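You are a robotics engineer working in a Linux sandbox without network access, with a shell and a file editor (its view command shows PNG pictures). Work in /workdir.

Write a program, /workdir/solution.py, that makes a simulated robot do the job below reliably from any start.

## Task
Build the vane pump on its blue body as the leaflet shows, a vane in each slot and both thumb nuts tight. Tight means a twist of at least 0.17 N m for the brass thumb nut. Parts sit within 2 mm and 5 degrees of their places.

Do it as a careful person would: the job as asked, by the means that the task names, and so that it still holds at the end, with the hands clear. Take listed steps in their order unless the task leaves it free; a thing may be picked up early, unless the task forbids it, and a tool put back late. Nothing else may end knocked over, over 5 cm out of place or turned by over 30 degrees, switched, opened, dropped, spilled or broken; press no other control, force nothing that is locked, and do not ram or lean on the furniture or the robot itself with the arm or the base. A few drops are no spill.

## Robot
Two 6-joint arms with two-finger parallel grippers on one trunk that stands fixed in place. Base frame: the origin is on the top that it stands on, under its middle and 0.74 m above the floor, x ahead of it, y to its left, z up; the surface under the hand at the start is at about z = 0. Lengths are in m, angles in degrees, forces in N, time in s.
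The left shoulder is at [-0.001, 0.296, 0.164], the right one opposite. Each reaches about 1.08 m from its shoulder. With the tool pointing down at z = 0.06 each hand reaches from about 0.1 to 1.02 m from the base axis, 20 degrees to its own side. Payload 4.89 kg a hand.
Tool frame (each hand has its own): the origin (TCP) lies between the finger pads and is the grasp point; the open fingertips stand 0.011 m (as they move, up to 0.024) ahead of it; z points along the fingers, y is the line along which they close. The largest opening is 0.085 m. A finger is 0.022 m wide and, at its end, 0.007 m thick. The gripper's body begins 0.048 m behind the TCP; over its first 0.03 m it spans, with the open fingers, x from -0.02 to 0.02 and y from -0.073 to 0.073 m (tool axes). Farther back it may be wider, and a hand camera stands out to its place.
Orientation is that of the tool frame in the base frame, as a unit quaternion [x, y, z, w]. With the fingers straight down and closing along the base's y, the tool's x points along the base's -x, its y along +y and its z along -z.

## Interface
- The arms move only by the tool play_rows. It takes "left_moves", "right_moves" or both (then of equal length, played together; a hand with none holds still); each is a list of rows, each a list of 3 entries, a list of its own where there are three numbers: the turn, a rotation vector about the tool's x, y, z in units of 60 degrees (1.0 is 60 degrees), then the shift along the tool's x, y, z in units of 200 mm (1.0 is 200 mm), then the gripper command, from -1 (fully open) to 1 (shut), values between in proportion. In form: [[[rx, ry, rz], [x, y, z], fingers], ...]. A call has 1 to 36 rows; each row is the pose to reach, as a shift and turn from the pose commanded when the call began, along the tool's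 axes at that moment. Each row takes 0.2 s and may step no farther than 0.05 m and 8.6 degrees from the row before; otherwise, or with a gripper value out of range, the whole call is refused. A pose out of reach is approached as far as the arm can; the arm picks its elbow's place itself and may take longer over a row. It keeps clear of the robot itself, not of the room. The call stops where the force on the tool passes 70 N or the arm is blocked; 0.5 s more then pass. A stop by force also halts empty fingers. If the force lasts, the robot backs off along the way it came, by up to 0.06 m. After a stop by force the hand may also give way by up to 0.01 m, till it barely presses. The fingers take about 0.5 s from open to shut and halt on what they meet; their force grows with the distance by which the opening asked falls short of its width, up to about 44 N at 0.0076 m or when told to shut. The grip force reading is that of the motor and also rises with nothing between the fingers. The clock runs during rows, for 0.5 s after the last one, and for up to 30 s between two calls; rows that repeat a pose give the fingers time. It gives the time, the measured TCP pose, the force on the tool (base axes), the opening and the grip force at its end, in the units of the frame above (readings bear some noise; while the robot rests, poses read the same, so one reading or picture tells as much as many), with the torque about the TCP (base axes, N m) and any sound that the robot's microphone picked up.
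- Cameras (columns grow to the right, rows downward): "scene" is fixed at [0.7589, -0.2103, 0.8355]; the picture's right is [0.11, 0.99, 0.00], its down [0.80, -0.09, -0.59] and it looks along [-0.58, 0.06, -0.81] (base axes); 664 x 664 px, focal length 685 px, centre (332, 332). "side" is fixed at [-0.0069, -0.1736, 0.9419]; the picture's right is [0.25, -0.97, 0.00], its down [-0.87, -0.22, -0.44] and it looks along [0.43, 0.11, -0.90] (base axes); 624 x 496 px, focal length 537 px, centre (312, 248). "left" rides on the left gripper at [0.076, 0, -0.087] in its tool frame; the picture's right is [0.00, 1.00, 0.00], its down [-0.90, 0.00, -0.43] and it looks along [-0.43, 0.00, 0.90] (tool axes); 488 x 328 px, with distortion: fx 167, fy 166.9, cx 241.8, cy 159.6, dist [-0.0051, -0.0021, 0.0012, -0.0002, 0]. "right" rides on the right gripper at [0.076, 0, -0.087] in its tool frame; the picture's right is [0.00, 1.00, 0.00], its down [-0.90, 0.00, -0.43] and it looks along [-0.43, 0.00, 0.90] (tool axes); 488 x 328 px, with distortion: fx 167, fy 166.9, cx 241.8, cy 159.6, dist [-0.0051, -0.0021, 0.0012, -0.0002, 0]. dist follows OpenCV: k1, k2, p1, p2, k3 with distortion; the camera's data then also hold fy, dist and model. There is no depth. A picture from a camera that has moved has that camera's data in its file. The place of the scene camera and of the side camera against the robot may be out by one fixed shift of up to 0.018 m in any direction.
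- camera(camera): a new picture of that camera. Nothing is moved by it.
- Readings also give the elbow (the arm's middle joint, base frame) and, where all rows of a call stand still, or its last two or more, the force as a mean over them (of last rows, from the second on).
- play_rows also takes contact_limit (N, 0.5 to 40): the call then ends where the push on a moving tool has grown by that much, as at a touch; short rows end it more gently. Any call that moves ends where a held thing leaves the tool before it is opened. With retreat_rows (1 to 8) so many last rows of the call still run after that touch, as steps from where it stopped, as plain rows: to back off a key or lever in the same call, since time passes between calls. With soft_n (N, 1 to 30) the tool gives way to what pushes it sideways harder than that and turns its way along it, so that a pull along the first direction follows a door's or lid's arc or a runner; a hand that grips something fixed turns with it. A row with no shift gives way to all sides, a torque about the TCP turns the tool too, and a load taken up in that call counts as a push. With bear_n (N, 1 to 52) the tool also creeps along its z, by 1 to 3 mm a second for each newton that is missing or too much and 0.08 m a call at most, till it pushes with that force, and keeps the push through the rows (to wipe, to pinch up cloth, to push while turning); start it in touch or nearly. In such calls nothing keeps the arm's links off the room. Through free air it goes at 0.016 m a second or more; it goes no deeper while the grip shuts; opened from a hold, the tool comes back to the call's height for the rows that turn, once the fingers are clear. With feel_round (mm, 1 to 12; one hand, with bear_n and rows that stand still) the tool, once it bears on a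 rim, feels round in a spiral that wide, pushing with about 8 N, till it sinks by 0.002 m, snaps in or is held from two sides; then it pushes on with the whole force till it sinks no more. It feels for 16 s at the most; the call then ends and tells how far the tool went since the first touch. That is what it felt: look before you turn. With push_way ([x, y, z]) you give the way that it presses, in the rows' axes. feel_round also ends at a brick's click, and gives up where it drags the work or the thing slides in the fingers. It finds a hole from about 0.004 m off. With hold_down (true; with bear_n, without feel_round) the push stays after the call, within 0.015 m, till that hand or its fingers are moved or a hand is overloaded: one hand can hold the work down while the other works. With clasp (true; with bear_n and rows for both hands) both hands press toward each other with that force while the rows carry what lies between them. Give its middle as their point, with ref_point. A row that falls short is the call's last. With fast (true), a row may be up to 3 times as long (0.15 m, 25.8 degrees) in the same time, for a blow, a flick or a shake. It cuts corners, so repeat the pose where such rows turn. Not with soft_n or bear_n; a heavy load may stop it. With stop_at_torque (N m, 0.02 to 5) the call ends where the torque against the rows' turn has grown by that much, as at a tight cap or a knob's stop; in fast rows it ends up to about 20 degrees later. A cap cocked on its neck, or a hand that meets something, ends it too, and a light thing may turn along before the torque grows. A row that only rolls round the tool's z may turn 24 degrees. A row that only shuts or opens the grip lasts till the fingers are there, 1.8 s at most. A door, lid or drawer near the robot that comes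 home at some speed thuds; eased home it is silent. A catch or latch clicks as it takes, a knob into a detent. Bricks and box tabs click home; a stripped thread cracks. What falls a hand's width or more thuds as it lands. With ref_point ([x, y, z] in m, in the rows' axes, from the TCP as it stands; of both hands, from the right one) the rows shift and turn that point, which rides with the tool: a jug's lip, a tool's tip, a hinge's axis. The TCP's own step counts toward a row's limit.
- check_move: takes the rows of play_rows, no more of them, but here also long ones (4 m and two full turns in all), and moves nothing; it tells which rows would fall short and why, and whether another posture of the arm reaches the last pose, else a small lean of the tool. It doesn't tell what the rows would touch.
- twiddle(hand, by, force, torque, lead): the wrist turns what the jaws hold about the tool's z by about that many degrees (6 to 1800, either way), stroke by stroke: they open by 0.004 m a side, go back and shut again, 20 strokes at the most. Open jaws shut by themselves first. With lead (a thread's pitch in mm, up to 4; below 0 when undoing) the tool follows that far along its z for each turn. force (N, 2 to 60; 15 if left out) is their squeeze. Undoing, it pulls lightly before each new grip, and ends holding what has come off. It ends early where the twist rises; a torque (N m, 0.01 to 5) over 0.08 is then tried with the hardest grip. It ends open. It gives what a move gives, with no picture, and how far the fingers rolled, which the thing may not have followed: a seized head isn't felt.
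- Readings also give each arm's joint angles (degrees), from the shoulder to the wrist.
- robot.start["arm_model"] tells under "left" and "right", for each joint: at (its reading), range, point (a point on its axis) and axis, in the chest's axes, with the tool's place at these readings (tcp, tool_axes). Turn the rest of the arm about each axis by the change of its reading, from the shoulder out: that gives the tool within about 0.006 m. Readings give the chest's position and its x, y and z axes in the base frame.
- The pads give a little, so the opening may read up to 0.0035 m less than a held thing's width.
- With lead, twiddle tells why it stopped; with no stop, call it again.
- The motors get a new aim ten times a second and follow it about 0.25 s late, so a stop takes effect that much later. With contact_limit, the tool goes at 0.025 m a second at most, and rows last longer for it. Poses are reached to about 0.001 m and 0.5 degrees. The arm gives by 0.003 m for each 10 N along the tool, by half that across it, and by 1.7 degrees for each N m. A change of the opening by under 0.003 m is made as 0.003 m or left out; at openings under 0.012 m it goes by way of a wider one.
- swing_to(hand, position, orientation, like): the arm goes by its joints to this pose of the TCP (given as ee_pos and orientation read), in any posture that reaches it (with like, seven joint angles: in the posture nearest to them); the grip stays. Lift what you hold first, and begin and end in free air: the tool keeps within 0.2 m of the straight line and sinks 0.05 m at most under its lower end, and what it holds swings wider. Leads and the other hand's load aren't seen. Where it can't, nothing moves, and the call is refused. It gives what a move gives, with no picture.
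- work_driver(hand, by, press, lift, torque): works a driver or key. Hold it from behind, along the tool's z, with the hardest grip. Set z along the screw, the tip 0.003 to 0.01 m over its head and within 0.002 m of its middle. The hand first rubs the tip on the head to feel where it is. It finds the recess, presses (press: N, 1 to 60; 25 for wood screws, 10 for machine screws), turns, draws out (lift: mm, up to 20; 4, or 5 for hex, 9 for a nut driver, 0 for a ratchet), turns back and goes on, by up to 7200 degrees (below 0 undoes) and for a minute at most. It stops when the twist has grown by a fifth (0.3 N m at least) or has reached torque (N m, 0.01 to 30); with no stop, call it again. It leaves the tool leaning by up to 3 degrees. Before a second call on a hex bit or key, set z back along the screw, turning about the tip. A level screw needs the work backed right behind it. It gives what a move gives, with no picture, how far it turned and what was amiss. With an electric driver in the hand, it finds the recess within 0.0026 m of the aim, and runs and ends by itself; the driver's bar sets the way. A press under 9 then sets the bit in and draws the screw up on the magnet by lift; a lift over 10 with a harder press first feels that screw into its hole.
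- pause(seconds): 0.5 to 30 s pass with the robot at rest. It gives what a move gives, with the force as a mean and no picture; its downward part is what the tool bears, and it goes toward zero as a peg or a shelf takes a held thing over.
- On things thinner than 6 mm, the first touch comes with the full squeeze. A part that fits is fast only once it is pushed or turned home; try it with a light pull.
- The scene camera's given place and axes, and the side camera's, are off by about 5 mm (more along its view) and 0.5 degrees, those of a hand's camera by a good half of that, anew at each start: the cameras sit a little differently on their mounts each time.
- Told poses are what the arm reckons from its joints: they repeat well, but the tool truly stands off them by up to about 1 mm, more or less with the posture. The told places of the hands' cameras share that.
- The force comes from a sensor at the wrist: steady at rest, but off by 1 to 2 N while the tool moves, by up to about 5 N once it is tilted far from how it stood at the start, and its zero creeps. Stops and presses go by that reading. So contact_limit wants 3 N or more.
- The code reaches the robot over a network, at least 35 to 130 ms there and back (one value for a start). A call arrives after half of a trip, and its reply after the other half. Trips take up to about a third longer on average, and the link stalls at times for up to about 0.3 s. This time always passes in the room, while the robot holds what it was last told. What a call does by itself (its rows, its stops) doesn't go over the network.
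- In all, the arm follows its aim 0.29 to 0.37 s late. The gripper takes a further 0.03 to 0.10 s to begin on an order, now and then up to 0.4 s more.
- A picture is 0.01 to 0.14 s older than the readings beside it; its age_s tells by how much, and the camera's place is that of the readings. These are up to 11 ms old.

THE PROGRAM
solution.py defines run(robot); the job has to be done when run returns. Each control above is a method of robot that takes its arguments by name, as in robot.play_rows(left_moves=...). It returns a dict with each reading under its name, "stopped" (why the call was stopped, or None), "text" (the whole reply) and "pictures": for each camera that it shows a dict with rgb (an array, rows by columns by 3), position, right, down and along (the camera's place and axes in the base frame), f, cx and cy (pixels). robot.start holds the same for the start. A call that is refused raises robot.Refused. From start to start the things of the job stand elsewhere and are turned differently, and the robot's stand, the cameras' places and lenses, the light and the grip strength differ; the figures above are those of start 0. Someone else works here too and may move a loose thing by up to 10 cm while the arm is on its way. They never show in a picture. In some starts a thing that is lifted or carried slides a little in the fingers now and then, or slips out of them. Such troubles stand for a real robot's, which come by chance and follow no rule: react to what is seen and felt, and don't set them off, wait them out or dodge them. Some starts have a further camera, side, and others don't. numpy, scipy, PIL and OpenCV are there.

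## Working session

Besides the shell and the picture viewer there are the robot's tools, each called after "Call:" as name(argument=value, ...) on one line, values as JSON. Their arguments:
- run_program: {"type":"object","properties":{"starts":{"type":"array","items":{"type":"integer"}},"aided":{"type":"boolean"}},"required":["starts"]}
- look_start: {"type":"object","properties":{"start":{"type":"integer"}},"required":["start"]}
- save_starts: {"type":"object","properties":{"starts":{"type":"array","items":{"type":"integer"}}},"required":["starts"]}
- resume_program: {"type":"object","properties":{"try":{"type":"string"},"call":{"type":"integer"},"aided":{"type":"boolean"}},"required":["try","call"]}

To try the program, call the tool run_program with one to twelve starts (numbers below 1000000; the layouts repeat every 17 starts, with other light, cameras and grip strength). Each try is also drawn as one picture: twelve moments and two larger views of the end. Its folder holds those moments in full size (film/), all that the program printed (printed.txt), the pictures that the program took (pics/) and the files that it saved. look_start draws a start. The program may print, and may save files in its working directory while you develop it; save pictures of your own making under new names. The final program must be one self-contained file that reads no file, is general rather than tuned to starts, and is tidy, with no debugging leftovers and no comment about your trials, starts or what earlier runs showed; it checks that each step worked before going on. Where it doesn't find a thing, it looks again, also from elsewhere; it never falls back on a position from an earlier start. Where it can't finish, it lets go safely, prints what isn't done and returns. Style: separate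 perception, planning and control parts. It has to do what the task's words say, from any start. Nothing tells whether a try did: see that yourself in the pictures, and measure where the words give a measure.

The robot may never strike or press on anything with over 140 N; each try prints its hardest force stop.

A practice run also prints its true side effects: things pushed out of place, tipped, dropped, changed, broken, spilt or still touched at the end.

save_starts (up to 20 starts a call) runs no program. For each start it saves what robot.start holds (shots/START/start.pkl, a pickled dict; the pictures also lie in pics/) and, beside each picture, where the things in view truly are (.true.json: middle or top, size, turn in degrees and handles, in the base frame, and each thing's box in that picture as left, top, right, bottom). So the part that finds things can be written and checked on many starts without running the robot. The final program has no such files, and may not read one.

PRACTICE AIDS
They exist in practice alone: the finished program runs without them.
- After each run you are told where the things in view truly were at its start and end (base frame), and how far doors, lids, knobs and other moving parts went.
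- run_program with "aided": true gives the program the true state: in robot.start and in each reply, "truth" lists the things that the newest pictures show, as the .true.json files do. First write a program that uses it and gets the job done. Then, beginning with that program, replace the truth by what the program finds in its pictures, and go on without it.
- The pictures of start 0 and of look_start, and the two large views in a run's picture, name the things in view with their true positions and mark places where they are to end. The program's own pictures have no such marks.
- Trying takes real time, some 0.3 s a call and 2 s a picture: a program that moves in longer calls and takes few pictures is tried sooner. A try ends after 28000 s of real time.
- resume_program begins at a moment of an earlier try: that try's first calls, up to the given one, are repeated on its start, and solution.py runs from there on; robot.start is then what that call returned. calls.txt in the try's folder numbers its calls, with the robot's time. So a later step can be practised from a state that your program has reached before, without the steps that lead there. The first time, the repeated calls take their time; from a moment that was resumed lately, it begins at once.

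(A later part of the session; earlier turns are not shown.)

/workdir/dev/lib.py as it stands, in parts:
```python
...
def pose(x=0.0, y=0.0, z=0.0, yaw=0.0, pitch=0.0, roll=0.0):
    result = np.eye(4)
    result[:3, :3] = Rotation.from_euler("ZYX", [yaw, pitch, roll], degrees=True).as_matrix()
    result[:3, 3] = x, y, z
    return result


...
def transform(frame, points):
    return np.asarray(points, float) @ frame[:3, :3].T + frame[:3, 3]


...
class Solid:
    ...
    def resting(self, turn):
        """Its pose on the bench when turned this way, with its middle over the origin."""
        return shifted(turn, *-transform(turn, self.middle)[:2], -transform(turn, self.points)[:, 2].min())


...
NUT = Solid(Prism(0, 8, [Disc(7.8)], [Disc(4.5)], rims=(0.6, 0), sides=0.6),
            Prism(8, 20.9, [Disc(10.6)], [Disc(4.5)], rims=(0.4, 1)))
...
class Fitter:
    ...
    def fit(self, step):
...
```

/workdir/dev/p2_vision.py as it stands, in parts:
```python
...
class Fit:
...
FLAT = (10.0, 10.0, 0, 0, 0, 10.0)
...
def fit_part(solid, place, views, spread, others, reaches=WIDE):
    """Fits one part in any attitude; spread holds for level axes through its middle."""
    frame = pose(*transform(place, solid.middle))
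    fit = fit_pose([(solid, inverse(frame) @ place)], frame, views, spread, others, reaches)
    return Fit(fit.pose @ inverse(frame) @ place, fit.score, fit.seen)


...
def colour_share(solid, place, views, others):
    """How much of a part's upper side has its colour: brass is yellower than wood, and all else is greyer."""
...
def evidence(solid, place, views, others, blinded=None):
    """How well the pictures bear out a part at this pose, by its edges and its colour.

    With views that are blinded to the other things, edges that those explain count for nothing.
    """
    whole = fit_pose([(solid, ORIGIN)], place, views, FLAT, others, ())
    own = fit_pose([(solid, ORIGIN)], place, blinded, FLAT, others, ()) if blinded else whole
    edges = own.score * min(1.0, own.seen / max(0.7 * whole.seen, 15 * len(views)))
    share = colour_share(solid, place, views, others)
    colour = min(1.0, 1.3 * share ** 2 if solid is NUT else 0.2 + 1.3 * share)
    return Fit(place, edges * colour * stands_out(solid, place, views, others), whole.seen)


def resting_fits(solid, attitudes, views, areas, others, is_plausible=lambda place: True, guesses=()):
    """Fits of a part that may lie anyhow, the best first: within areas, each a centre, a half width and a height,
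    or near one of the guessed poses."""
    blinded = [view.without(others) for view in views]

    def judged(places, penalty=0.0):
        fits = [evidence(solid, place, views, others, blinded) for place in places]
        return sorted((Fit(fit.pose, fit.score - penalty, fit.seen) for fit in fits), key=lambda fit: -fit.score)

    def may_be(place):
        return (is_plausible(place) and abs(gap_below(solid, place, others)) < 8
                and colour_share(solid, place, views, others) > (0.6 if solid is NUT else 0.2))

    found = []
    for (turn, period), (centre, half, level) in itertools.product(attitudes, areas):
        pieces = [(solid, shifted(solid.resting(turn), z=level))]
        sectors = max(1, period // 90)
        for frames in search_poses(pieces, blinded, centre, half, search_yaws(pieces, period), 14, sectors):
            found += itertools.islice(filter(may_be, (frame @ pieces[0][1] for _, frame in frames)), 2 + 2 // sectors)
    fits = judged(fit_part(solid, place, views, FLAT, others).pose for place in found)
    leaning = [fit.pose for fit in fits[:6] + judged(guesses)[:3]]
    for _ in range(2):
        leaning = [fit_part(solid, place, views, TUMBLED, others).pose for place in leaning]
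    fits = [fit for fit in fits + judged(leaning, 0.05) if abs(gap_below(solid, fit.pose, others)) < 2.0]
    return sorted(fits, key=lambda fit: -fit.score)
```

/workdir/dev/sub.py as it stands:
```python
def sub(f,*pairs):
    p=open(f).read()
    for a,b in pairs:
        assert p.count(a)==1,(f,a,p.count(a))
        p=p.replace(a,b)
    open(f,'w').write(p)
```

```bash
cd /workdir/dev && sed -n 1,330p p5_job.py
```

```text
# ====================================================================================== THE JOB

THREAD_PITCH, NUT_TORQUE, NUT_TRIED, NUT_TIGHT = 1.25, 0.25, 0.215, 0.19
ATTEMPTS, HOME_WITHIN, THICK_END = 24, 1.6, 12.9
SURE, UNSURE = 0.55, 0.28


class Hopeless(Exception):
    """The job can't be carried on."""


@dataclass(eq=False)
class Part:
    """A loose part. place is None while it is lost or carried, and slot is its pose in the holder while it stands there.

    For the search: the spots where it has lately been, the best of the unsure sightings, and where tries have failed.
    """
    kind: Kind
    slot: np.ndarray = None
    place: np.ndarray = None
    last_place: np.ndarray = None
    trail: list = field(default_factory=list)
    hunch: Fit = None
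    failed_at: list = field(default_factory=list)
    mishaps: int = 0

    @property
    def standing(self):
        return self.place is not None and tilt_of(self.place) < 3

    def lose(self):
        if self.place is not None:
            self.trail.insert(0, transform(self.place, self.kind.solid.middle)[:2])
            self.last_place, self.place, self.slot, self.hunch = self.place, None, None, None

    def trust_hunch(self, bar):
        if self.place is None and self.hunch and self.hunch.score > bar:
            self.place = self.kind.righted(self.hunch.pose)
            dev("   => ", show(self.place), round(self.hunch.score, 2), true_note(self.kind, self.place))  # DEV

    def doubt(self, place):
        """What speaks against a pose: the tries that have already failed there."""
        middle = transform(place, self.kind.solid.middle)
        return 0.08 * sum(apart(middle, spot) < 15 for spot in self.failed_at)


class Bench:
    """The hands, and what is known of where things are. Each hand has its own pose of the body."""

    def __init__(self, robot):
        self.hands = [Hand(robot, "left"), Hand(robot, "right")]
        self.hand = self.hands[0]
        self.bodies = {}
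        self.holder = None
        self.parts = [Part(kind, slot) for kind, slots in HOLDER_SLOTS.items() for slot in slots]
        self.parts += [Part(kind) for kind in (ROTORS, COVERS, RINGS, NUTS, NUTS)]
        self.fitted = {}

    @property
    def body(self):
        return self.bodies[self.hand]

    def use(self, hand):
        for other in self.hands:
            if other is not hand:
                other.park()
        hand.unpark()
        self.hand = hand

    def ready_hands(self):
        """The calibrated hands, the one at work first."""
        return sorted(self.bodies, key=lambda hand: hand is not self.hand)

    def pump(self):
        return [(BODY, ORIGIN)] + [(step.kind.solid, place) for step, place in self.fitted.items()]

    def kit(self):
        return [(HOLDER, ORIGIN)] + [(part.kind.solid, part.slot) for part in self.parts if part.slot is not None]

    def things(self, *but):
        """All that is known to be on the bench, as (solid, pose) pairs."""
        things = [(solid, self.body @ place) for solid, place in self.pump()]
        things += [(part.kind.solid, part.place) for part in self.parts if part not in but and part.place is not None]
        return things + ([] if self.holder is None or HOLDER in but else [(HOLDER, self.holder)])

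    def beside_kit(self):
        return self.things(HOLDER, *(part for part in self.parts if part.slot is not None))

    def set_holder(self, place):
        self.holder = place
        for part in self.parts:
            if part.slot is not None:
                part.place = None if place is None else place @ part.slot

    def empty_slots(self, kind):
        return [slot for slot in HOLDER_SLOTS.get(kind, [])
                if self.holder is not None and not any(part.slot is slot for part in self.parts)]

    def surfaces(self, spot, half):
        """The level surfaces within a square on which a part may come to rest, as centre, half width and height."""
        tops = [PLATE_TOP, BODY_TOP] + [{RINGS: RING_TOP, COVERS: COVER_TOP}[step.kind] for step in self.fitted
                                        if step.kind in (RINGS, COVERS)]
        raised = [(self.body, 70, top) for top in tops] + [(self.holder, 85, HOLDER_TOP)] * (self.holder is not None)
        return [(spot, half, 0.0)] + [(spot, half, top) if half < size else (spot_of(frame), size, top)
                                      for frame, size, top in raised if apart(frame, spot) < half + size]

    def in_work_area(self, place):
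        return (place[0, 3] > 0 and apart(place, self.body) < 600
                and all(apart(place, base) > 100 for base in [ORIGIN] + [hand.base for hand in self.hands]))

    def oddity(self, kind, place):
        """What speaks against a thin part out here, where the leaflet's stand and other jobs' things show like edges."""
        middle = transform(place, kind.solid.middle)
        front = max([LEAFLET_FOOT - 10] + [transform(at, solid.points)[:, 0].max() + 10 for solid, at in self.things()
                                           if solid is HOLDER])
        return 0.3 * (kind.thin and (middle[0] > front or apart(middle, self.body) > 450))

    def next_part(self, kind):
        """The part of this kind to go on with: one on the pump, else the easiest to take."""
        def order(part):
            on_pump = part.place is not None and apart(part.place, self.body) < 60
            return part.mishaps // 4, not on_pump, part.place is None, not part.standing, part.slot is not None

        return min((part for part in self.parts if part.kind is kind), key=order)


class Scout:
    """Finds things with the hands' cameras and keeps the bench up to date."""

    def __init__(self, bench):
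        self.bench = bench

    def look_over(self, spot, heights, yaws, obstacles=()):
        """A picture of a spot, in a list, from the first of these heights at which the hand has room; else none."""
        hand = self.bench.hand
        tool = next((tool for height in heights for tool in viewpoints(hand, spot, height, yaws, obstacles)), None)
        if tool is None:
            return []
        hand.set_opening(FULL_OPENING)
        hand.travel(at_height(tool, max(tool[2, 3], LOOK_HEIGHT)), TRAVEL_HEIGHT)
        if tool[2, 3] < LOOK_HEIGHT and hand.feel(tool, limit=6):
            hand.rise(15)
        return [hand.look()]

    def look_round(self, spot, heights=(LOOK_HEIGHT, SURVEY_HEIGHT), obstacles=()):
        """Pictures of a spot from three sides."""
        hand = self.bench.hand
        yaws = hand.heading(tool_pose(*spot, 0, 0)) + np.array([0, -25, 25])
        twists = (110, 0, -110) if hand.twist(hand.aim) > 0 else (-110, 0, 110)
        views = [view for twist in twists for view in self.look_over(spot, heights, yaws + twist, obstacles)]
        hand.rise_to(LOOK_HEIGHT)
        return views

    def calibrate(self, guess):
        """Fits the body and the camera's mount together; returns whether the pictures bear them out."""
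        hand, views = self.bench.hand, []
        for tool in calibration_poses(hand, spot_of(guess)):
            hand.move(tool) if views else hand.travel(tool, TRAVEL_HEIGHT)
            views.append(hand.look())
        if len(views) < 4:
            return False
        pieces = [(BODY, ORIGIN)]
        [[(_, guess)]] = search_poses(pieces, views[2:3], place_of(guess), 30, yaw_of(guess) + np.arange(-4, 5, 2), 1)
        fit = fit_pose(pieces, guess, views, reaches=(5, 4, 3) + WIDE, calibrate=True)
        hand.mount.calibrated = True
        fit = fit_pose(pieces, fit.pose, views, reaches=NARROW, calibrate=True)
        dev("calibrated", hand.side, len(views), show(fit.pose), round(fit.score, 2), hand.mount.error.round(4))  # DEV
        if fit.score < 0.45:
            hand.mount.reset()
            return False
        self.bench.bodies[hand] = fit.pose
        return True

    def find_body(self):
        """Sweeps the bench till the body is found; returns the pictures round it."""
        bench = self.bench
        for x, hand in itertools.product((290, 220), bench.hands):
            bench.use(hand)
            views = [view for y in range(850, -451, -130)
                     for view in self.look_over(np.array([x, y * hand.outward]), (SURVEY_HEIGHT,), (-90, 90))]
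            if any(self.calibrate(fit.pose) for fit in find_poses([(BODY, ORIGIN)], views, 360)[:2] if fit.score > 0.25):
                return [view for view in views if abs(view.middle[1] - bench.body[1, 3]) < 500]
        raise Hopeless("the pump's body wasn't found")

    def survey(self):
        bench = self.bench
        for hand in sorted(bench.hands, key=lambda hand: -hand.tool[1, 3] * hand.outward):
            hand.park()
        views = self.find_body()
        self.find_holder(views)
        for part in bench.parts:
            if part.slot is None:
                self.pick_out(part, views)
        first, guess = bench.hand, bench.body
        for hand in bench.hands:
            if hand is not first and hand.may_reach(hand.upright(*place_of(guess))):
                bench.use(hand)
                if not self.calibrate(guess):
                    bench.use(first)

    def find_holder(self, views):
        bench = self.bench
        bench.set_holder(None)
        fits = find_poses(bench.kit(), views, 360, FLAT, bench.things())
        dev("kit", [(show(fit.pose), round(fit.score, 2)) for fit in fits[:2]])  # DEV
        if fits and fits[0].score > 0.33:
            bench.set_holder(fits[0].pose)

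    def pick_out(self, part, views):
        kind, bench = part.kind, self.bench
        fits = find_poses([(kind.solid, ORIGIN)], views, kind.symmetry, kind.spread, bench.things(), 8)
        fits = [fit for fit in fits if apart(fit.pose, bench.body) < 520]
        dev("found", kind.name, [(place_of(f.pose)[:2].round(), round(f.score, 2)) for f in fits[:3]])  # DEV
        if fits and fits[0].score > (0.6 if kind is NUTS else 0.42):
            part.place = fits[0].pose

    def locate(self, part, views):
        """Corrects the pose of a standing part from pictures taken on the way down to it."""
        bench, kind = self.bench, part.kind
        if part.slot is not None:
            fit = fit_pose(bench.kit(), bench.holder, views[-1:], FLAT, bench.beside_kit())
        else:
            fit = fit_pose([(kind.solid, ORIGIN)], part.place, views, kind.spread, bench.things(part))
        dev("  located", views[-1].index, show(fit.pose), round(fit.score, 2), round(fit.seen), true_note(kind, fit.pose @ (ORIGIN if part.slot is None else part.slot)))  # DEV
        if fit.score < (0.25 if kind.thin and part.slot is None else 0.35):
            raise Trouble(f"the {kind.name} isn't at its place")
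        if part.slot is not None:
            bench.set_holder(fit.pose)
        else:
            part.place = fit.pose

    def confirm(self, part, place, views):
        """How well the pictures bear out a part about at this pose."""
        solid, others = part.kind.solid, self.bench.things(part)
        spread = part.kind.spread if tilt_of(place) < 3 else FLAT
        return evidence(solid, fit_part(solid, place, views, spread, others, NARROW).pose, views, others)

    def take_stock(self, spot):
        """Looks round a spot, gives up the poses that no longer hold and finds the lost parts there."""
        bench, views = self.bench, []
        for hand in bench.ready_hands():
            if len(views) < 2 and 140 < length(spot - hand.base) < 930:
                bench.use(hand)
                views = self.look_round(spot)
        dev("  stock", spot.round(), [view.index for view in views])  # DEV
        if len(views) < 2:
            return
        if bench.holder is None:
            self.find_holder(views)
        elif apart(bench.holder, spot) < 170:
            fit = fit_pose(bench.kit(), bench.holder, views, FLAT, bench.beside_kit())
            dev("  holder", show(fit.pose), round(fit.score, 2))  # DEV
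            bench.set_holder(fit.pose) if fit.score > 0.35 else self.find_holder(views)
        for part in bench.parts:
            if part.place is not None and apart(part.place, spot) < 110:
                fit = self.confirm(part, part.place, views)
                dev("   check", part.kind.name, spot_of(part.place).round(), round(fit.score, 2), round(fit.seen))  # DEV
                if fit.score < 0.14 and fit.seen > 30:
                    part.lose()
        for part in bench.parts:
            if part.place is None and part.slot is None:
                self.find_in_place(part, views) or self.find_fallen(part, views, spot)

    def find_in_place(self, part, views):
        """Whether a lost part stands in the holder or where it last stood."""
        bench = self.bench
        for slot in bench.empty_slots(part.kind):
            fit = self.confirm(part, bench.holder @ slot, views)
            dev("   slot", part.kind.name, spot_of(fit.pose).round(), round(fit.score, 2), round(fit.seen))  # DEV
            if fit.score - part.doubt(fit.pose) / 2 > 0.24 and apart(fit.pose, bench.holder @ slot) < 2:
                part.place, part.slot = bench.holder @ slot, slot
                return True
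        if part.last_place is not None and tilt_of(part.last_place) < 3:
            fit = self.confirm(part, part.last_place, views)
            dev("   last", part.kind.name, spot_of(fit.pose).round(), round(fit.score, 2), round(fit.seen))  # DEV
            if fit.score - part.doubt(fit.pose) > 0.6:
                part.place = fit.pose
        return part.place is not None

    def find_fallen(self, part, views, spot):
        """Picks out the likeliest poses of a part that may lie anyhow, and makes sure from close by."""
        bench, kind = self.bench, part.kind
        others, tried = bench.things(), []

        holes = [bench.holder @ slot for slot in bench.empty_slots(kind) if kind.solid.gleam]

        def candidates(pictures, centre, half, *guesses):
            guesses += tuple(place for hole in holes if apart(hole, centre) < half for place in leaning_in(hole))
            fits = resting_fits(kind.solid, kind.attitudes, pictures, bench.surfaces(centre, half), others,
                                bench.in_work_area, guesses)
            fits = [Fit(f.pose, f.score - part.doubt(f.pose) - bench.oddity(kind, f.pose), f.seen) for f in fits]
            dev("   fits", kind.name, [v.index for v in pictures], [(transform(f.pose, kind.solid.middle).round().astype(int).tolist(), round(tilt_of(f.pose)), round(f.score, 2), round(f.seen)) for f in fits[:4]], true_all(kind))  # DEV
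            return sorted(fits, key=lambda fit: -fit.score)

        best = part.hunch or Fit(None, UNSURE, 0.0)
        for fit in candidates(views, spot, 160):
            middle = transform(fit.pose, kind.solid.middle)[:2]
            if fit.score > max(UNSURE, best.score - 0.1) and len(tried) < 3 and all(apart(middle, t) > 30 for t in tried):
                tried.append(middle)
                close = self.look_round(middle, (45, 70, 100, LOOK_HEIGHT), others + [(kind.solid, fit.pose)])
                closer = candidates(close, middle, 35, fit.pose) if len(close) > 1 else [fit]
                best = max([best] + closer, key=lambda other: other.score)
        if best.pose is not None:
            part.hunch = best
            part.trust_hunch(SURE)

    def search(self, part):
        """Looks from spot to spot for a lost part, and makes do with a less sure sighting the longer that takes."""
        bench = self.bench
        for _ in range(2):
            for count, spot in enumerate(search_spots(part.trail or [spot_of(bench.body)], bench.body), 1):
                self.take_stock(spot)
                part.trust_hunch(SURE - 0.03 * count)
                if part.place is not None:
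                    return
            part.failed_at.clear()
        raise Hopeless(f"a {part.kind.name} wasn't found")


class Fitter:
    """Moves the parts: takes them, seats them, stands up what has fallen and checks each step."""

    def __init__(self, bench, scout):
        self.bench, self.scout = bench, scout
        self.part = self.plan = None

    @property
    def hand(self):
```

```bash
cd /workdir/dev && sed -n 331,660p p5_job.py
```

```text
        return self.bench.hand

    def holds(self):
        return self.plan is not None and -3.6 < self.hand.opening - self.plan.width < 2.5

    def first_possible(self, part, plans_of):
        """The first of the plans for either hand that the arm can carry out, or None."""
        for hand in self.bench.ready_hands():
            for plan in itertools.islice(plans_of(hand), 60):
                self.bench.use(hand)
                if within_reach(plan, part.place):
                    dev("  plan", hand.side, "grasp", show(plan.grasp @ DOWN), "w", plan.width, "goal", show(plan.goal), "drop", plan.drop, "leans", round(lean_of(part.place @ plan.grasp)), round(lean_of(plan.goal @ plan.grasp)))  # DEV
                    return plan
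        return None

    # ---- taking and letting go

    def grip(self, part, plan):
        """Shuts the fingers on a part; returns False, with an empty hand, if it is the other end of the shaft."""
        hand, kind = self.hand, part.kind
        self.part = part
        hand.set_opening(plan.opening)
        hand.travel(at_height(part.place @ plan.grasp, LOOK_HEIGHT + 4), TRAVEL_HEIGHT)
        if part.standing:
            views = [hand.look()]
            self.scout.locate(part, views)
            close = shifted(part.place @ plan.grasp, z=kind.solid.height - kind.grip_height + 8)
            if close[2, 3] < LOOK_HEIGHT - 14:
                if hand.feel(close, limit=7):
                    raise Trouble(f"something is in the way above the {kind.name}")
                self.scout.locate(part, views + [hand.look()])
        tool = hand.unturned(part.place @ plan.grasp, np.array([0, 0, fingertips(plan.width)]))
        over = at_height(tool, min(tool[2, 3] + 25, hand.aim[2, 3] - 4))
        if hand.feel(at_height(tool, hand.aim[2, 3] - 4), over, tool, limit=6):
            say(hand, f"touched {place_of(hand.tool) - place_of(tool)}")  # DEV
            if hand.tool[2, 3] > tool[2, 3] + 2:
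                raise Trouble(f"the fingers met something beside the {kind.name}")
            hand.rise(1.0)
        self.plan = plan
        hand.set_opening(0)
        say(hand, "shut")  # DEV
        if not self.holds():
            raise Trouble(f"the {kind.name} isn't between the fingers")
        if kind is SHAFTS and plan.width < 15 and (hand.opening > THICK_END) != (plan.width > THICK_END):
            self.let_go()
            part.place, part.slot = SHAFT.flipped(part.place), None
            return False
        return True

    def lift(self, part, plan):
        hand = self.hand
        way_out = part.place[:3, 2] if 3 < tilt_of(part.place) < 20 else ORIGIN[:3, 2]
        part.trail.clear()
        part.lose()
        if hand.feel(shifted(hand.aim, *(16 * way_out)), limit=14):
            raise Trouble(f"the {part.kind.name} is stuck")
        hand.rise_to(plan.carrying_height)

    def recheck_grasp(self, plan, spread):
        """Looks at how a part sits in the fingers. Of a thin one they leave too little in sight."""
        kind = plan.kind
        if not self.holds():
            raise Trouble(f"the {kind.name} has slipped out")
        if not kind.thin:
            view = self.hand.look()
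            grip = pose(z=kind.grip_height, yaw=tool_yaw(plan.grasp))
            spread = spread[:5] + (spread[5] * bool(kind.symmetry),)
            fit = fit_pose([(kind.solid, inverse(grip))], plan.held @ grip, [view], spread, self.bench.things(self.part))
            dev("  in hand", view.index, show(inverse(plan.held @ grip) @ fit.pose), round(fit.score, 2), round(fit.seen), true_note(kind, plan.held))  # DEV
            if fit.score > 0.35:
                plan.grasp = grip @ inverse(fit.pose) @ view.tool
        else:  # DEV
            self.hand.look()  # DEV
            dev("  in hand", self.hand.view.index, true_note(kind, plan.held))  # DEV

    def let_go(self):
        hand, plan, self.plan = self.hand, self.plan, None
        if plan:
            hand.set_opening(plan.opening)
            say(hand, "opened")  # DEV
        hand.rise_to(max(LOOK_HEIGHT + 4, hand.aim[2, 3] + 28 * bool(plan)), step=15)

    def set_down(self, goal, margin=14.0):
        """Lowers the held part by feel, from this margin above its goal, and lets go."""
        hand, plan = self.hand, self.plan
        tool = goal @ plan.grasp
        if apart(tool, hand.aim) > 10 or abs(lean_of(tool) - lean_of(hand.aim)) > 5:
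            hand.travel(shifted(tool, z=margin + 30), plan.carrying_height + margin - 14)
        hand.feel(at_height(tool, min(hand.aim[2, 3], tool[2, 3] + 4)), limit=4) or hand.push(shifted(tool, z=-4), 3)
        say(hand, f"set down {show(inverse(goal) @ plan.held)}")  # DEV
        if not self.holds():
            raise Trouble(f"the {plan.kind.name} has slipped out")
        self.part.place = plan.kind.righted(goal)
        self.let_go()

    def relocate(self, part, clear_way=True):
        """Brings a part to a free spot, upright if one grasp allows that. What is in its way is moved first."""
        bench, kind = self.bench, part.kind
        things = bench.things(part)
        spots = free_spots(bench.bodies, bench.body, kind.solid, part.place, things)
        spots = [spot for spot in spots if apart(spot, transform(part.place, kind.solid.middle)) > 40][:8]
        for obstacles in (things, bench.things(*bench.parts))[:1 + clear_way]:
            grips = {hand: pinches(hand, kind, part.place, obstacles) for hand in bench.bodies}
            dev("  pinches", {hand.side: len(g) for hand, g in grips.items()}, "spots", len(spots))  # DEV
            for tilt in (0, 90, 180)[:1 + round(tilt_of(part.place) / 90)]:
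                plan = self.first_possible(part, lambda hand: relocations(hand, kind, grips[hand], tilt, spots, things))
                if plan is None:
                    continue
                for other in bench.parts:
                    if other is not part and other.place is not None and clearance(
                            part.place @ plan.grasp, plan.opening, [(other.kind.solid, other.place)]) <= 0.4:
                        return self.relocate(other, clear_way=False)
                if self.grip(part, plan):
                    self.lift(part, plan)
                    self.set_down(plan.goal)
                    self.scout.take_stock(transform(plan.goal, kind.solid.middle)[:2])
                return None
        raise Trouble(f"the {kind.name} is out of reach")

    def free_hand(self):
        """Sets down what the hand still holds, where it was taken or on a free spot, and lifts the hand clear."""
        bench, hand, part, plan = self.bench, self.hand, self.part, self.plan
        if plan and part.place is None:
            hand.settle()
            part.trail = list(np.linspace(spot_of(plan.held), part.trail[-1], 9))
            if self.holds() and apart(plan.held, part.last_place) > 10:
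                hand.rise_to(plan.carrying_height + 20)
                things = bench.things()
                spots = free_spots(bench.bodies, bench.body, plan.kind.solid, hand.aim, things)[:8]
                hold = pose(yaw=tool_yaw(plan.grasp))
                plans = (other for tilt in (0, 90, 180)
                         for other in settings_down(hand, plan.kind, hold, plan.width, plan.grasp, tilt, spots, things))
                goal = next((other.goal for other in plans if hand.reaches(other.goal @ plan.grasp)), part.last_place)
                self.set_down(goal, 34)
            elif self.holds():
                self.set_down(part.last_place)
        self.let_go()

    # ---- seating

    def plan_fitting(self, step, part):
        bench = self.bench
        for leans in ((0,), (-8, 8, -16, 16)) if part.standing else ():
            plan = self.first_possible(part, lambda hand: fittings(
                hand, part.kind, part.place, bench.bodies[hand] @ step.seat, bench.things(part), leans))
            if plan:
                return plan
        return None

    def insert(self, step, plan):
        """Brings the held part over its seat and lowers it till the pump guides it."""
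        hand, kind, bottom = self.hand, step.kind, plan.goal[2, 3]

        def tool(height, turn=0.0):
            return hand.unturned(at_height(plan.goal @ pose(yaw=turn), height) @ plan.grasp, place_of(inverse(plan.grasp)))

        def guided():
            return plan.held[2, 3] <= step.guided

        above = tool(CLEAR_HEIGHT - 5)
        hand.move(at_height(above, hand.aim[2, 3]), above)
        for turn in (0, 15, -15, 30, 8, -8, 22, -22) if kind is ROTORS else (0, 0):
            hand.feel(tool(step.entry + 7, turn), limit=6)
            self.recheck_grasp(plan, (3, 0.3, 3, 0.5, 4, 3))
            touched = hand.feel(tool(step.entry + 2, turn), limit=6)
            dev("  before entry", touched, show(inverse(plan.goal) @ plan.held))  # DEV
            if kind is DOWELS:
                hand.push(tool(step.entry - 4), 5)
            elif not touched:
                hand.feel(tool(step.entry + 1, turn), tool(bottom + (plan.drop or -2), turn), limit=6, step=3)
            say(hand, f"inserted foot {show(inverse(plan.goal) @ plan.held)}")  # DEV
            if not guided():
                hand.bear(10, soft_n=1)
                say(hand, f"borne foot {show(inverse(plan.goal) @ plan.held)}")  # DEV
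            if not guided():
                hand.bear(12, feel_round=3)
                say(hand, f"felt round foot {show(inverse(plan.goal) @ plan.held)}")  # DEV
            if guided() and self.holds():
                if kind is DOWELS:
                    hand.push(tool(bottom + 3), 28)
                if turn:
                    hand.feel(tool(bottom + plan.drop), limit=10)
                return
            hand.rise(step.entry + 7 - plan.held[2, 3], step=6)
        raise Trouble(f"the {kind.name} doesn't go in")

    def tighten(self):
        """Runs a nut down, then tries it with the hardest grip and reads the twist."""
        hand = self.hand
        for _ in range(7):
            if hand.screw(1800, THREAD_PITCH, NUT_TORQUE):
                say(hand, "screwed")  # DEV
                hand.settle()
                rest, twist = hand.moment[2], 0.0
                hand.set_opening(0)
                for _ in range(10):
                    hand.play([hand.aim @ pose(yaw=1.5)] * 5)
                    twist = max(twist, hand.moment[2] - rest)
                    say(hand, f"tried {hand.moment[2] - rest:.2f}")  # DEV
                    if twist > NUT_TRIED:
                        break
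                if twist > NUT_TIGHT:
                    return
        raise Trouble("the thumb nut doesn't get tight")

    def press_home(self, step, part):
        """Sets the shut fingertips on a part and presses; it is home if they come down to the height of its top."""
        bench = self.bench
        for hand in bench.ready_hands():
            bench.use(hand)
            tool = plan_touch(hand, transform(bench.body @ step.seat, step.spot), bench.things())
            if tool is None:
                continue
            hand.set_opening(0)
            hand.travel(at_height(tool, LOOK_HEIGHT + 4), LOOK_HEIGHT + 4)
            tool = hand.unturned(tool, np.array([0, 0, fingertips(0)]))
            hand.feel(shifted(tool, z=15 if step.kind is DOWELS else 4), limit=5)
            for force in (50, 60) if step.kind is DOWELS else (8, 20):
                proud = hand.push(shifted(tool, z=-4), force) - 4
                say(hand, f"pressed, proud {proud:.2f}")  # DEV
                if proud < HOME_WITHIN:
                    break
            hand.rise_to(LOOK_HEIGHT + 4)
            if not -2.8 < proud < HOME_WITHIN:
                part.place = shifted(part.place, z=proud)
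                raise Trouble(f"the top of the {step.name} is felt {proud:+.1f} mm from its height")
            return
        raise Trouble(f"the {step.name} can't be reached to press it home")

    def inspect(self, step, part):
        """Makes sure by eye that a part is in its seat."""
        self.hand.set_opening(FULL_OPENING)
        spread = tuple(min(s, limit) for s, limit in zip(step.kind.spread, (0.5, 0.5, 0, 0, 0, 3)))
        fit = fit_pose([(step.kind.solid, ORIGIN)], part.place, [self.hand.look()], spread, self.bench.things(part), NARROW)
        dev("  inspected", self.hand.view.index, show(inverse(part.place) @ fit.pose), round(fit.score, 2), round(fit.seen), true_note(step.kind, part.place))  # DEV
        if not step.kind.thin and fit.score < 0.35:
            raise Trouble(f"the {step.name} isn't seen in its seat")

    def advance(self, step, part):
        """Does the next thing that a part needs; returns whether it is then fitted."""
        bench, kind = self.bench, part.kind
        self.part = part
        if part.place is None:
            self.scout.search(part)
        plan = self.plan_fitting(step, part)
        if plan is None:
            self.relocate(part)
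            return False
        if not self.grip(part, plan):
            return False
        if not (kind is NUTS and apart(part.place, plan.goal) < 3):
            plan.grasp = centred(kind, inverse(part.place) @ self.hand.tool)
            self.recheck_grasp(plan, (1, 0.3, 0, 0, 0, 2))
            self.lift(part, plan)
            self.insert(step, plan)
        part.place = plan.goal
        seated = inverse(bench.body) @ plan.goal
        if kind is NUTS:
            self.tighten()
        self.let_go()
        self.press_home(step, part)
        self.inspect(step, part)
        bench.parts.remove(part)
        bench.fitted[step] = seated
        return True

    def recover(self):
        """After a mishap: frees the hand and looks at how things lie round the part."""
        part = self.part
        part.mishaps += 1
        if part.place is not None:
            part.failed_at.append(transform(part.place, part.kind.solid.middle))
        self.free_hand()
        part.lose()
        self.scout.take_stock(part.trail[0] if part.trail else spot_of(self.hand.tool))

    def fit(self, step):
        upset = False
        for _ in range(ATTEMPTS):
            dev("==", step.name, "recover" * upset)  # DEV
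            try:
                if upset:
                    self.recover()
                    upset = False
                if self.advance(step, self.bench.next_part(step.kind)):
                    return
            except Trouble as trouble:
                print(f"{step.name}: {trouble}.")
                say(self.hand, f"TROUBLE {trouble}")  # DEV
                upset = True
        raise Hopeless(f"the {step.name} couldn't be fitted")

    def withdraw(self):
        """Leaves the hand empty and well above the work."""
        for _ in range(3):
            try:
                self.free_hand()
                return self.hand.rise_to(260)
            except Trouble as trouble:
                print(f"Withdrawing: {trouble}.")


def run(robot):
    robot = _Spy(robot)  # DEV
    bench = Bench(robot)
    scout, steps = Scout(bench), leaflet_steps()
    fitter = Fitter(bench, scout)
    try:
        scout.survey()
        for step in steps:
            fitter.fit(step)
        print("The pump is built and both thumb nuts are tight.")
    except (Hopeless, Trouble) as reason:
        print(f"Stopped: {reason}. Not done: {', '.join(step.name for step in steps if step not in bench.fitted)}.")
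    except Exception:  # DEV
        print(traceback.format_exc())  # DEV
    finally:
        save_log()  # DEV
        fitter.withdraw()
```

```bash
cd /workdir/dev && cat t21.py; echo ------; cat t17.py; echo ------; cat t18.py; echo -----; cat devlog.py; echo ----; cat e8.py; echo ----; cat data.py; cat v.sh; cat build.py; ls
```

```text
from t17 import *
CASES=[('032_start17',164,(252,-271,24),14),('032_start17',167,(252,-271,24),14),('030_start1',143,(202,-369,10),0),('030_start1',146,(202,-369,10),0),('029_start9',34,(337,-28,11),0),('031_start10',209,(363,-204,11),0),('030_start1',152,(401,114,10),0),('031_start10',195,(331,-169,11),0),('030_start1',137,(401,-239,11),0)]
for run,first,c,level in CASES[int(sys.argv[1])::2]:
    L=load(run); views=[mk(e) for e in L[first:first+3]]
    try: others=scene(run,first,L)
    except Exception as e: others=[]
    others=[(s,p) for s,p in others if s is not NUT or apart(p,np.array(c))>10]
    row=[]
    for yaw in range(0,360,400):
        p=pose(*c[:2],level,yaw)@NUT.resting(ON_SIDE)
        f=fit_part(NUT,p,views,FLAT,others); e=evidence(NUT,f.pose,views,others)
        row.append((round(e.score,2),round(np.degrees(np.arctan2(f.pose[1,2],f.pose[0,2])))%360,round(length(transform(f.pose,NUT.middle)-c),1)))
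    t0=time.time()
    fits=resting_fits(NUT,NUTS.attitudes,views,[(np.array(c[:2])+[7,-4],35,level)],others)
    print(run[4:],first,sorted(row)[::-1][:3],'\n     search',[(round(f.score,2),round(tilt_of(f.pose)),round(np.degrees(np.arctan2(f.pose[1,2],f.pose[0,2])))%360,round(length(transform(f.pose,NUT.middle)-c),1),round(colour_share(NUT,f.pose,views,others),2)) for f in fits[:3]],f'{time.time()-t0:.0f}s',flush=True)
------
from t4 import *
import re
def scene(run,i,L):
    txt=open(f'/workdir/runs/{run}/dev.txt').read()
    T=L[i]['truth']
    side=L[i]['side']
    m=re.search(r'calibrated '+side+r' \d+ \[(.*?)\] \[(.*?)\]',txt)
    xyz=[float(a) for a in m[1].split()]; body=pose(*xyz,float(m[2].split()[0]))
    hs=[(int(a[0]),a[1],a[2]) for a in re.findall(r'stock .*? \[(\d+),.*\n\s+holder \[(.*?)\] \[(.*?)\]',txt)]
    others=[(BODY,body)]
    if hs:
        h=min(hs,key=lambda h:abs(h[0]-i)); holder=pose(*[float(a) for a in h[1].split()],float(h[2].split()[0])); others.append((HOLDER,holder))
    for kk,nn in N.items():
        others+=[(SOL[kk],tplace(kk,t)) for t in T if t['name']==nn and t['tilt']<4]
    return others
CASES=[('031_start0',(46,49,52),(340,-339,7),194),('031_start6',(43,),(396,-57,7),25),('031_start6',(46,),(396,-57,7),25),('031_start7',(43,46),(335,-121,21),63),('031_start12',(48,51,54),(238,-60,21),80),
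 ('031_start12',(128,131),(126,201,7),None),('031_start14',(644,647,650),(372,-108,7),None),('031_start3',(39,42),(308,257,7),None),('029_start14',(66,),(350,-198,7),None),('029_start9',(63,),(284,-80,7),None)]
if __name__=='__main__':
  for run,firsts,c,d in CASES[int(sys.argv[1])::2]:
    L=load(run)
    for first in firsts:
        n=2 if (run,first)==('031_start6',46) else 3
        views=[mk(e) for e in L[first:first+n]]
        others=scene(run,first,L)
        t0=time.time()
        fits=resting_fits(SHAFT,SHAFTS.attitudes,views,[(np.array(c[:2]),35,z) for z in (0,14)],others)
        print(run[4:],first,int(views[0].eye[2]),d,[((transform(f.pose,SHAFT.middle)-c).round().astype(int).tolist(),round(tilt_of(f.pose)),round(np.degrees(np.arctan2(f.pose[1,2],f.pose[0,2])))%360,round(f.score,2)) for f in fits[:4]],f'{time.time()-t0:.0f}s',flush=True)
------
from t17 import *
from t7 import reloc, desc, H
CASES=[('031_start14',(60,63,69,78,81),(275,-255,53)),('031_start5',(43,46,52,235,238),(303,-133,53))]
run,firsts,c=CASES[int(sys.argv[1])]
L=load(run)
for first in firsts:
    views=[mk(e) for e in L[first:first+3]]
    others=scene(run,first,L); holder=others[1][1]
    c=np.array([t for t in L[first]['truth'] if t['name']==N['shaft']][0]['centre'])*1000
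    t0=time.time()
    fits=resting_fits(SHAFT,SHAFTS.attitudes,views,[(np.array(c[:2]),35,z) for z in (0,14)],others,guesses=leaning_in(holder@HOLDER_SHAFT))
    print(run[4:],first,int(views[0].eye[2]),[((transform(f.pose,SHAFT.middle)-c).round(1).tolist(),round(tilt_of(f.pose),1),round(np.degrees(np.arctan2(f.pose[1,2],f.pose[0,2])))%360,round(f.score,2)) for f in fits[:3]],f'{time.time()-t0:.0f}s',flush=True)
    if fits and tilt_of(fits[0].pose)<20:
        print('    ',(inverse(holder@HOLDER_SHAFT)@fits[0].pose)[:3,3].round(1),desc(reloc(SHAFTS,fits[0].pose,others,others[:2],others[0][1]),fits[0].pose))
-----


# ---- development only
import pickle, time as _time, traceback
LOG = []
TRUTH = [None]
_note = Hand.note
def _logged_note(self, reply):
    self.last_text = reply.get("text", "")
    return _note(self, reply)
Hand.note = _logged_note
def log_picture(side, r, opening, mount):
    pic = dict(r["pictures"][side])
    pic["rgb"] = cv2.imencode(".png", pic["rgb"])[1]
    LOG.append(dict(side=side, pic=pic, opening=opening, mount=None if mount is None else mount.error.copy(),
                    calibrated=mount is not None and mount.calibrated, truth=r.get("truth"), notes=[], time=r.get("time_s")))
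    TRUTH[0] = r.get("truth")
class _Spy:
    def __init__(self, robot):
        self._robot, self.hands = robot, {}
    def __getattr__(self, name):
        return getattr(self._robot, name)
    def camera(self, camera):
        r = self._robot.camera(camera=camera)
        hand = self.hands.get(camera)
        log_picture(camera, r, hand.opening if hand else None, hand.mount if hand else None)
        return r
_init = Hand.__init__
def _logged_init(self, robot, side):
    robot.hands[side] = self
    _init(self, robot, side)
Hand.__init__ = _logged_init
_vinit = View.__init__
def _logged_vinit(self, *a, **k):
    _vinit(self, *a, **k)
    self.index = len(LOG) - 1
View.__init__ = _logged_vinit
DEV = open("dev.txt", "w")
def dev(*a):
    print(*a, file=DEV, flush=True)
def say(hand, what):
    r = hand.reply
    extra = [l for l in r.get("text", "").split("\n") if not l.startswith(("left_", "right_", "chest", "time", "left joints", "right joints"))]
    dev(f"{r['time_s']:7.1f} {hand.side[0]} {what}: p={place_of(hand.tool).round(2)} yaw={tool_yaw(hand.tool):.2f} F={hand.force} M={hand.moment} w={hand.opening:.1f} g={r[hand.side + '_finger_force']}", [e[:200] for e in extra] or "")
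def show(frame):
    return f"{place_of(frame).round(2)} {Rotation.from_matrix(frame[:3,:3]).as_euler('ZYX', degrees=True).round(2)}"
def save_log():
    pickle.dump(LOG, open("log.pkl", "wb"))
np.set_printoptions(suppress=True, linewidth=200)
NAMES = {"dowel": "pump dowel", "shaft": "hex drive shaft", "cam ring": "black cam ring", "rotor": "slotted rotor", "vane": "carbon vane", "cover": "pump cover", "thumb nut": "brass thumb nut"}
def true_note(kind, place):
    things = [t for t in TRUTH[0] or [] if t["name"] == NAMES[kind.name]]
    if not things: return "T-"
    mid = transform(place, [0, 2.75 if kind.name in ("cam ring", "cover") else 0, kind.solid.height / 2])
    t = min(things, key=lambda t: length(np.array(t["centre"]) * 1000 - mid))
    return f"T d={(np.array(t['centre']) * 1000 - mid).round(1)} yaw={wrapped(t['yaw'] - yaw_of(place), kind.symmetry or 1):.0f} tilt={t['tilt']}"
def true_all(kind):
    return "T " + str([(np.round(np.array(t["centre"]) * 1000).astype(int).tolist(), t["tilt"]) for t in TRUTH[0] or [] if t["name"] == NAMES[kind.name] and (t["tilt"] > 2 or kind is not VANES)])
----


_insert = Fitter.insert
DROPS = {}
def _dropping_insert(self, step, plan):
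    hand = self.hand
    rng = DROPS.setdefault("rng", np.random.default_rng(int(abs(self.bench.body[0, 3] * 1000 + self.bench.body[1, 3] * 77))))
    todo = DROPS.setdefault("todo", ["dowel 1", "shaft", "vane 1", "vane 4", "thumb nut 1", ["cam ring", "rotor", "cover"][rng.integers(3)]])
    if step.name in todo:
        todo.remove(step.name)
        away = place_of(plan.goal) - place_of(plan.held)
        share = rng.uniform(0.15, 1.0) * max(0.2, 1 - (95 + step.kind.solid.radius) / length(away[:2]))
        poses = hand.between(hand.aim, shifted(hand.aim, away[0] * share, away[1] * share) @ pose(pitch=rng.uniform(-15, 15) * (step.kind.width < 25)), 25, 7)
        rows = hand.rows(poses)
        for row in rows[hand.side + "_moves"][-2:]: row[2] = -0.3 if step.kind.thin else -1
        hand.note(hand.robot.play_rows(**rows)); hand.follow(poses[-1])
        hand.asked_opening = 50
        hand.set_opening(FULL_OPENING)
        hand.set_opening(0)
        dev("DROPPED", step.name, round(share, 2))
        raise Trouble("injected drop")
    return _insert(self, step, plan)
Fitter.insert = _dropping_insert
----
import sys, pickle, glob, cv2, numpy as np
sys.path.insert(0, '/workdir/dev')
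def load(run):
    L = pickle.load(open(f'/workdir/runs/{run}/log.pkl', 'rb'))
    for e in L:
        if e['pic']['rgb'].ndim < 3: e['pic']['rgb'] = cv2.imdecode(e['pic']['rgb'], 1)
    return L
SURVEY = {0: '018_start0', **{s: f'019_start{s}' for s in range(1, 9)}, **{s: f'020_start{s}' for s in range(9, 17)}}
#!/bin/bash
# usage: v.sh run [from-pattern] [to-pattern]
cat /workdir/runs/$1/dev.txt | grep -v "^\[{" | grep -v "  push " | sed 's/: p=.* F=/ F=/; s/array//g; s/np.float64//g; s/ M=\[[^]]*\]//; s/  */ /g; s/\[ /[/g; s/ \]/]/g' | cut -c1-${W:-170} | if [ -n "$2" ]; then sed -n "/$2/,/${3:-zzzz}/p"; else cat; fi
import sys, re
mode = sys.argv[1] if len(sys.argv) > 1 else 'dev'
parts = ['p1_shapes.py', 'p2_vision.py', 'p3_control.py', 'p4_planning.py', 'p5_job.py']
text = ''.join(open('/workdir/dev/' + p).read() for p in parts)
clean = ''.join(l for l in text.splitlines(True) if not l.rstrip().endswith('# DEV'))
open('/workdir/dev/lib.py', 'w').write(clean)
if mode == 'final':
    text = clean
else:
    text += open('/workdir/dev/devlog.py').read() + ''.join(open('/workdir/dev/' + p).read() for p in sys.argv[2:])
compile(text, 'solution.py', 'exec')
open('/workdir/solution.py', 'w').write(text)
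print(mode, len(text.splitlines()), 'lines')
ba.py
base.py
build.py
cam.py
data.py
devlog.py
dm.py
dz.py
e1.py
e2.py
e3.py
e4.py
e5.py
e6.py
e7.py
e8.py
lay.py
layouts.py
lib.py
m1.py
m2.py
m3.py
mont.py
old_p1.py
old_p2.py
old_p3.py
old_p4.py
old_p5.py
p1_shapes.py
p2_vision.py
p3_control.py
p4_planning.py
p5_job.py
proto.py
proto2.py
proto3.py
proto4.py
protolib.py
slides.py
sub.py
t1.py
t10.py
t11.py
t12.py
t13.py
t14.py
t15.py
t16.py
t17.py
t18.py
t19.py
t2.py
t20.py
t21.py
t3.py
t4.py
t5.py
t6.py
t7.py
t8.py
t9.py
tools.py
v.sh
v1.py
```

```bash
cd /workdir && ls; ls -d */ | head; ls tries 2>/dev/null | tail -20; df -h . | tail -1
```

```text
dev
pics
runs
shots
solution.py
start0
dev/
pics/
runs/
shots/
start0/
/dev/vda        252G  5.3G   76G   7% /
```

```bash
cd /workdir/dev && cat sub.py && python - <<'E'
from sub import sub
sub('p2_vision.py',
("""    share = colour_share(solid, place, views, others)
    colour = min(1.0, 1.3 * share ** 2 if solid is NUT else 0.2 + 1.3 * share)
""","""    colour = min(1.0, 0.2 + 1.3 * colour_share(solid, place, views, others))
"""),
("colour_share(solid, place, views, others) > (0.6 if solid is NUT else 0.2))","colour_share(solid, place, views, others) > 0.2)"),
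("""def resting_fits(""",'''def turned_round(solid, attitudes, place):
    """The poses at which a part rests about where it does at this one."""
    spot, level = transform(place, solid.middle)[:2], transform(place, solid.points)[:, 2].min()
    return [pose(*spot, level, yaw) @ solid.resting(turn) for turn, period in attitudes for yaw in range(0, period or 1, 20)]


def resting_fits('''),
("""    leaning = [fit.pose for fit in fits[:6] + judged(guesses)[:3]]
""","""    for _ in range(2 * (solid is NUT and len(fits) > 0)):
        found = turned_round(solid, attitudes, fits[0].pose)
        fits = judged([fit.pose for fit in fits[:6]] + [fit_part(solid, place, views, FLAT, others).pose for place in found])
    leaning = [fit.pose for fit in fits[:6] + judged(guesses)[:3]]
"""))
E
python build.py && sed -i 's/range(0,360,400)/range(0,360,20)/' t21.py && (python t21.py 0 > /tmp/a.txt & python t21.py 1 > /tmp/b.txt; wait; cat /tmp/a.txt /tmp/b.txt | sed 's/np.float64//g')
```

```text
def sub(f,*pairs):
    p=open(f).read()
    for a,b in pairs:
        assert p.count(a)==1,(f,a,p.count(a))
        p=p.replace(a,b)
    open(f,'w').write(p)
dev 2034 lines
start17 164 [(0.57, 127, 0.9), (0.56, 127, 0.9), (0.42, 230, 1.6)] 
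     search [(0.54, 90, 217, 9.4, 0.7), (0.54, 90, 217, 9.4, 0.7), (0.54, 90, 219, 9.3, 0.7)] 11s
start1 143 [(0.63, 51, 0.8), (0.63, 50, 0.8), (0.62, 51, 0.8)] 
     search [(0.63, 90, 50, 0.8, 0.76), (0.63, 90, 49, 0.8, 0.76), (0.63, 90, 50, 0.8, 0.76)] 9s
start9 34 [(0.64, 126, 1.6), (0.62, 125, 1.5), (0.6, 124, 1.5)] 
     search [(0.65, 90, 126, 1.6, 0.97), (0.64, 90, 126, 1.6, 0.97), (0.63, 90, 125, 1.5, 0.97)] 9s
start1 152 [(0.6, 270, 1.2), (0.6, 268, 1.1), (0.59, 272, 1.3)] 
     search [(0.59, 90, 268, 1.1, 0.65), (0.59, 90, 270, 1.2, 0.66), (0.59, 90, 270, 1.2, 0.66)] 8s
start1 137 [(0.33, 138, 1.4), (0.32, 311, 0.6), (0.3, 290, 1.4)] 
     search [(0.74, 180, 0, 1.2, 0.83), (0.74, 180, 0, 1.2, 0.83), (0.74, 180, 0, 1.3, 0.83)] 8s
start17 167 [(0.51, 125, 0.6), (0.46, 128, 0.6), (0.33, 312, 0.8)] 
     search [(0.4, 90, 127, 3.8, 0.93), (0.39, 90, 129, 3.8, 0.93), (0.39, 90, 312, 3.8, 0.88)] 10s
start1 146 [(0.63, 50, 0.7), (0.62, 50, 0.7), (0.55, 54, 0.7)] 
     search [(0.65, 90, 50, 1.9, 0.97), (0.65, 90, 50, 1.8, 0.96), (0.64, 90, 50, 1.9, 0.97)] 9s
start10 209 [(0.59, 92, 1.4), (0.59, 90, 1.4), (0.58, 90, 1.4)] 
     search [(0.47, 90, 178, 9.4, 0.65), (0.47, 90, 188, 10.2, 0.63), (0.45, 90, 174, 9.0, 0.64)] 9s
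start10 195 [(0.34, 322, 1.8), (0.34, 223, 2.1), (0.34, 145, 1.8)] 
     search [(0.61, 180, 0, 1.3, 0.99), (0.61, 180, 0, 1.3, 0.99), (0.61, 180, 0, 1.3, 0.99)] 8s
```

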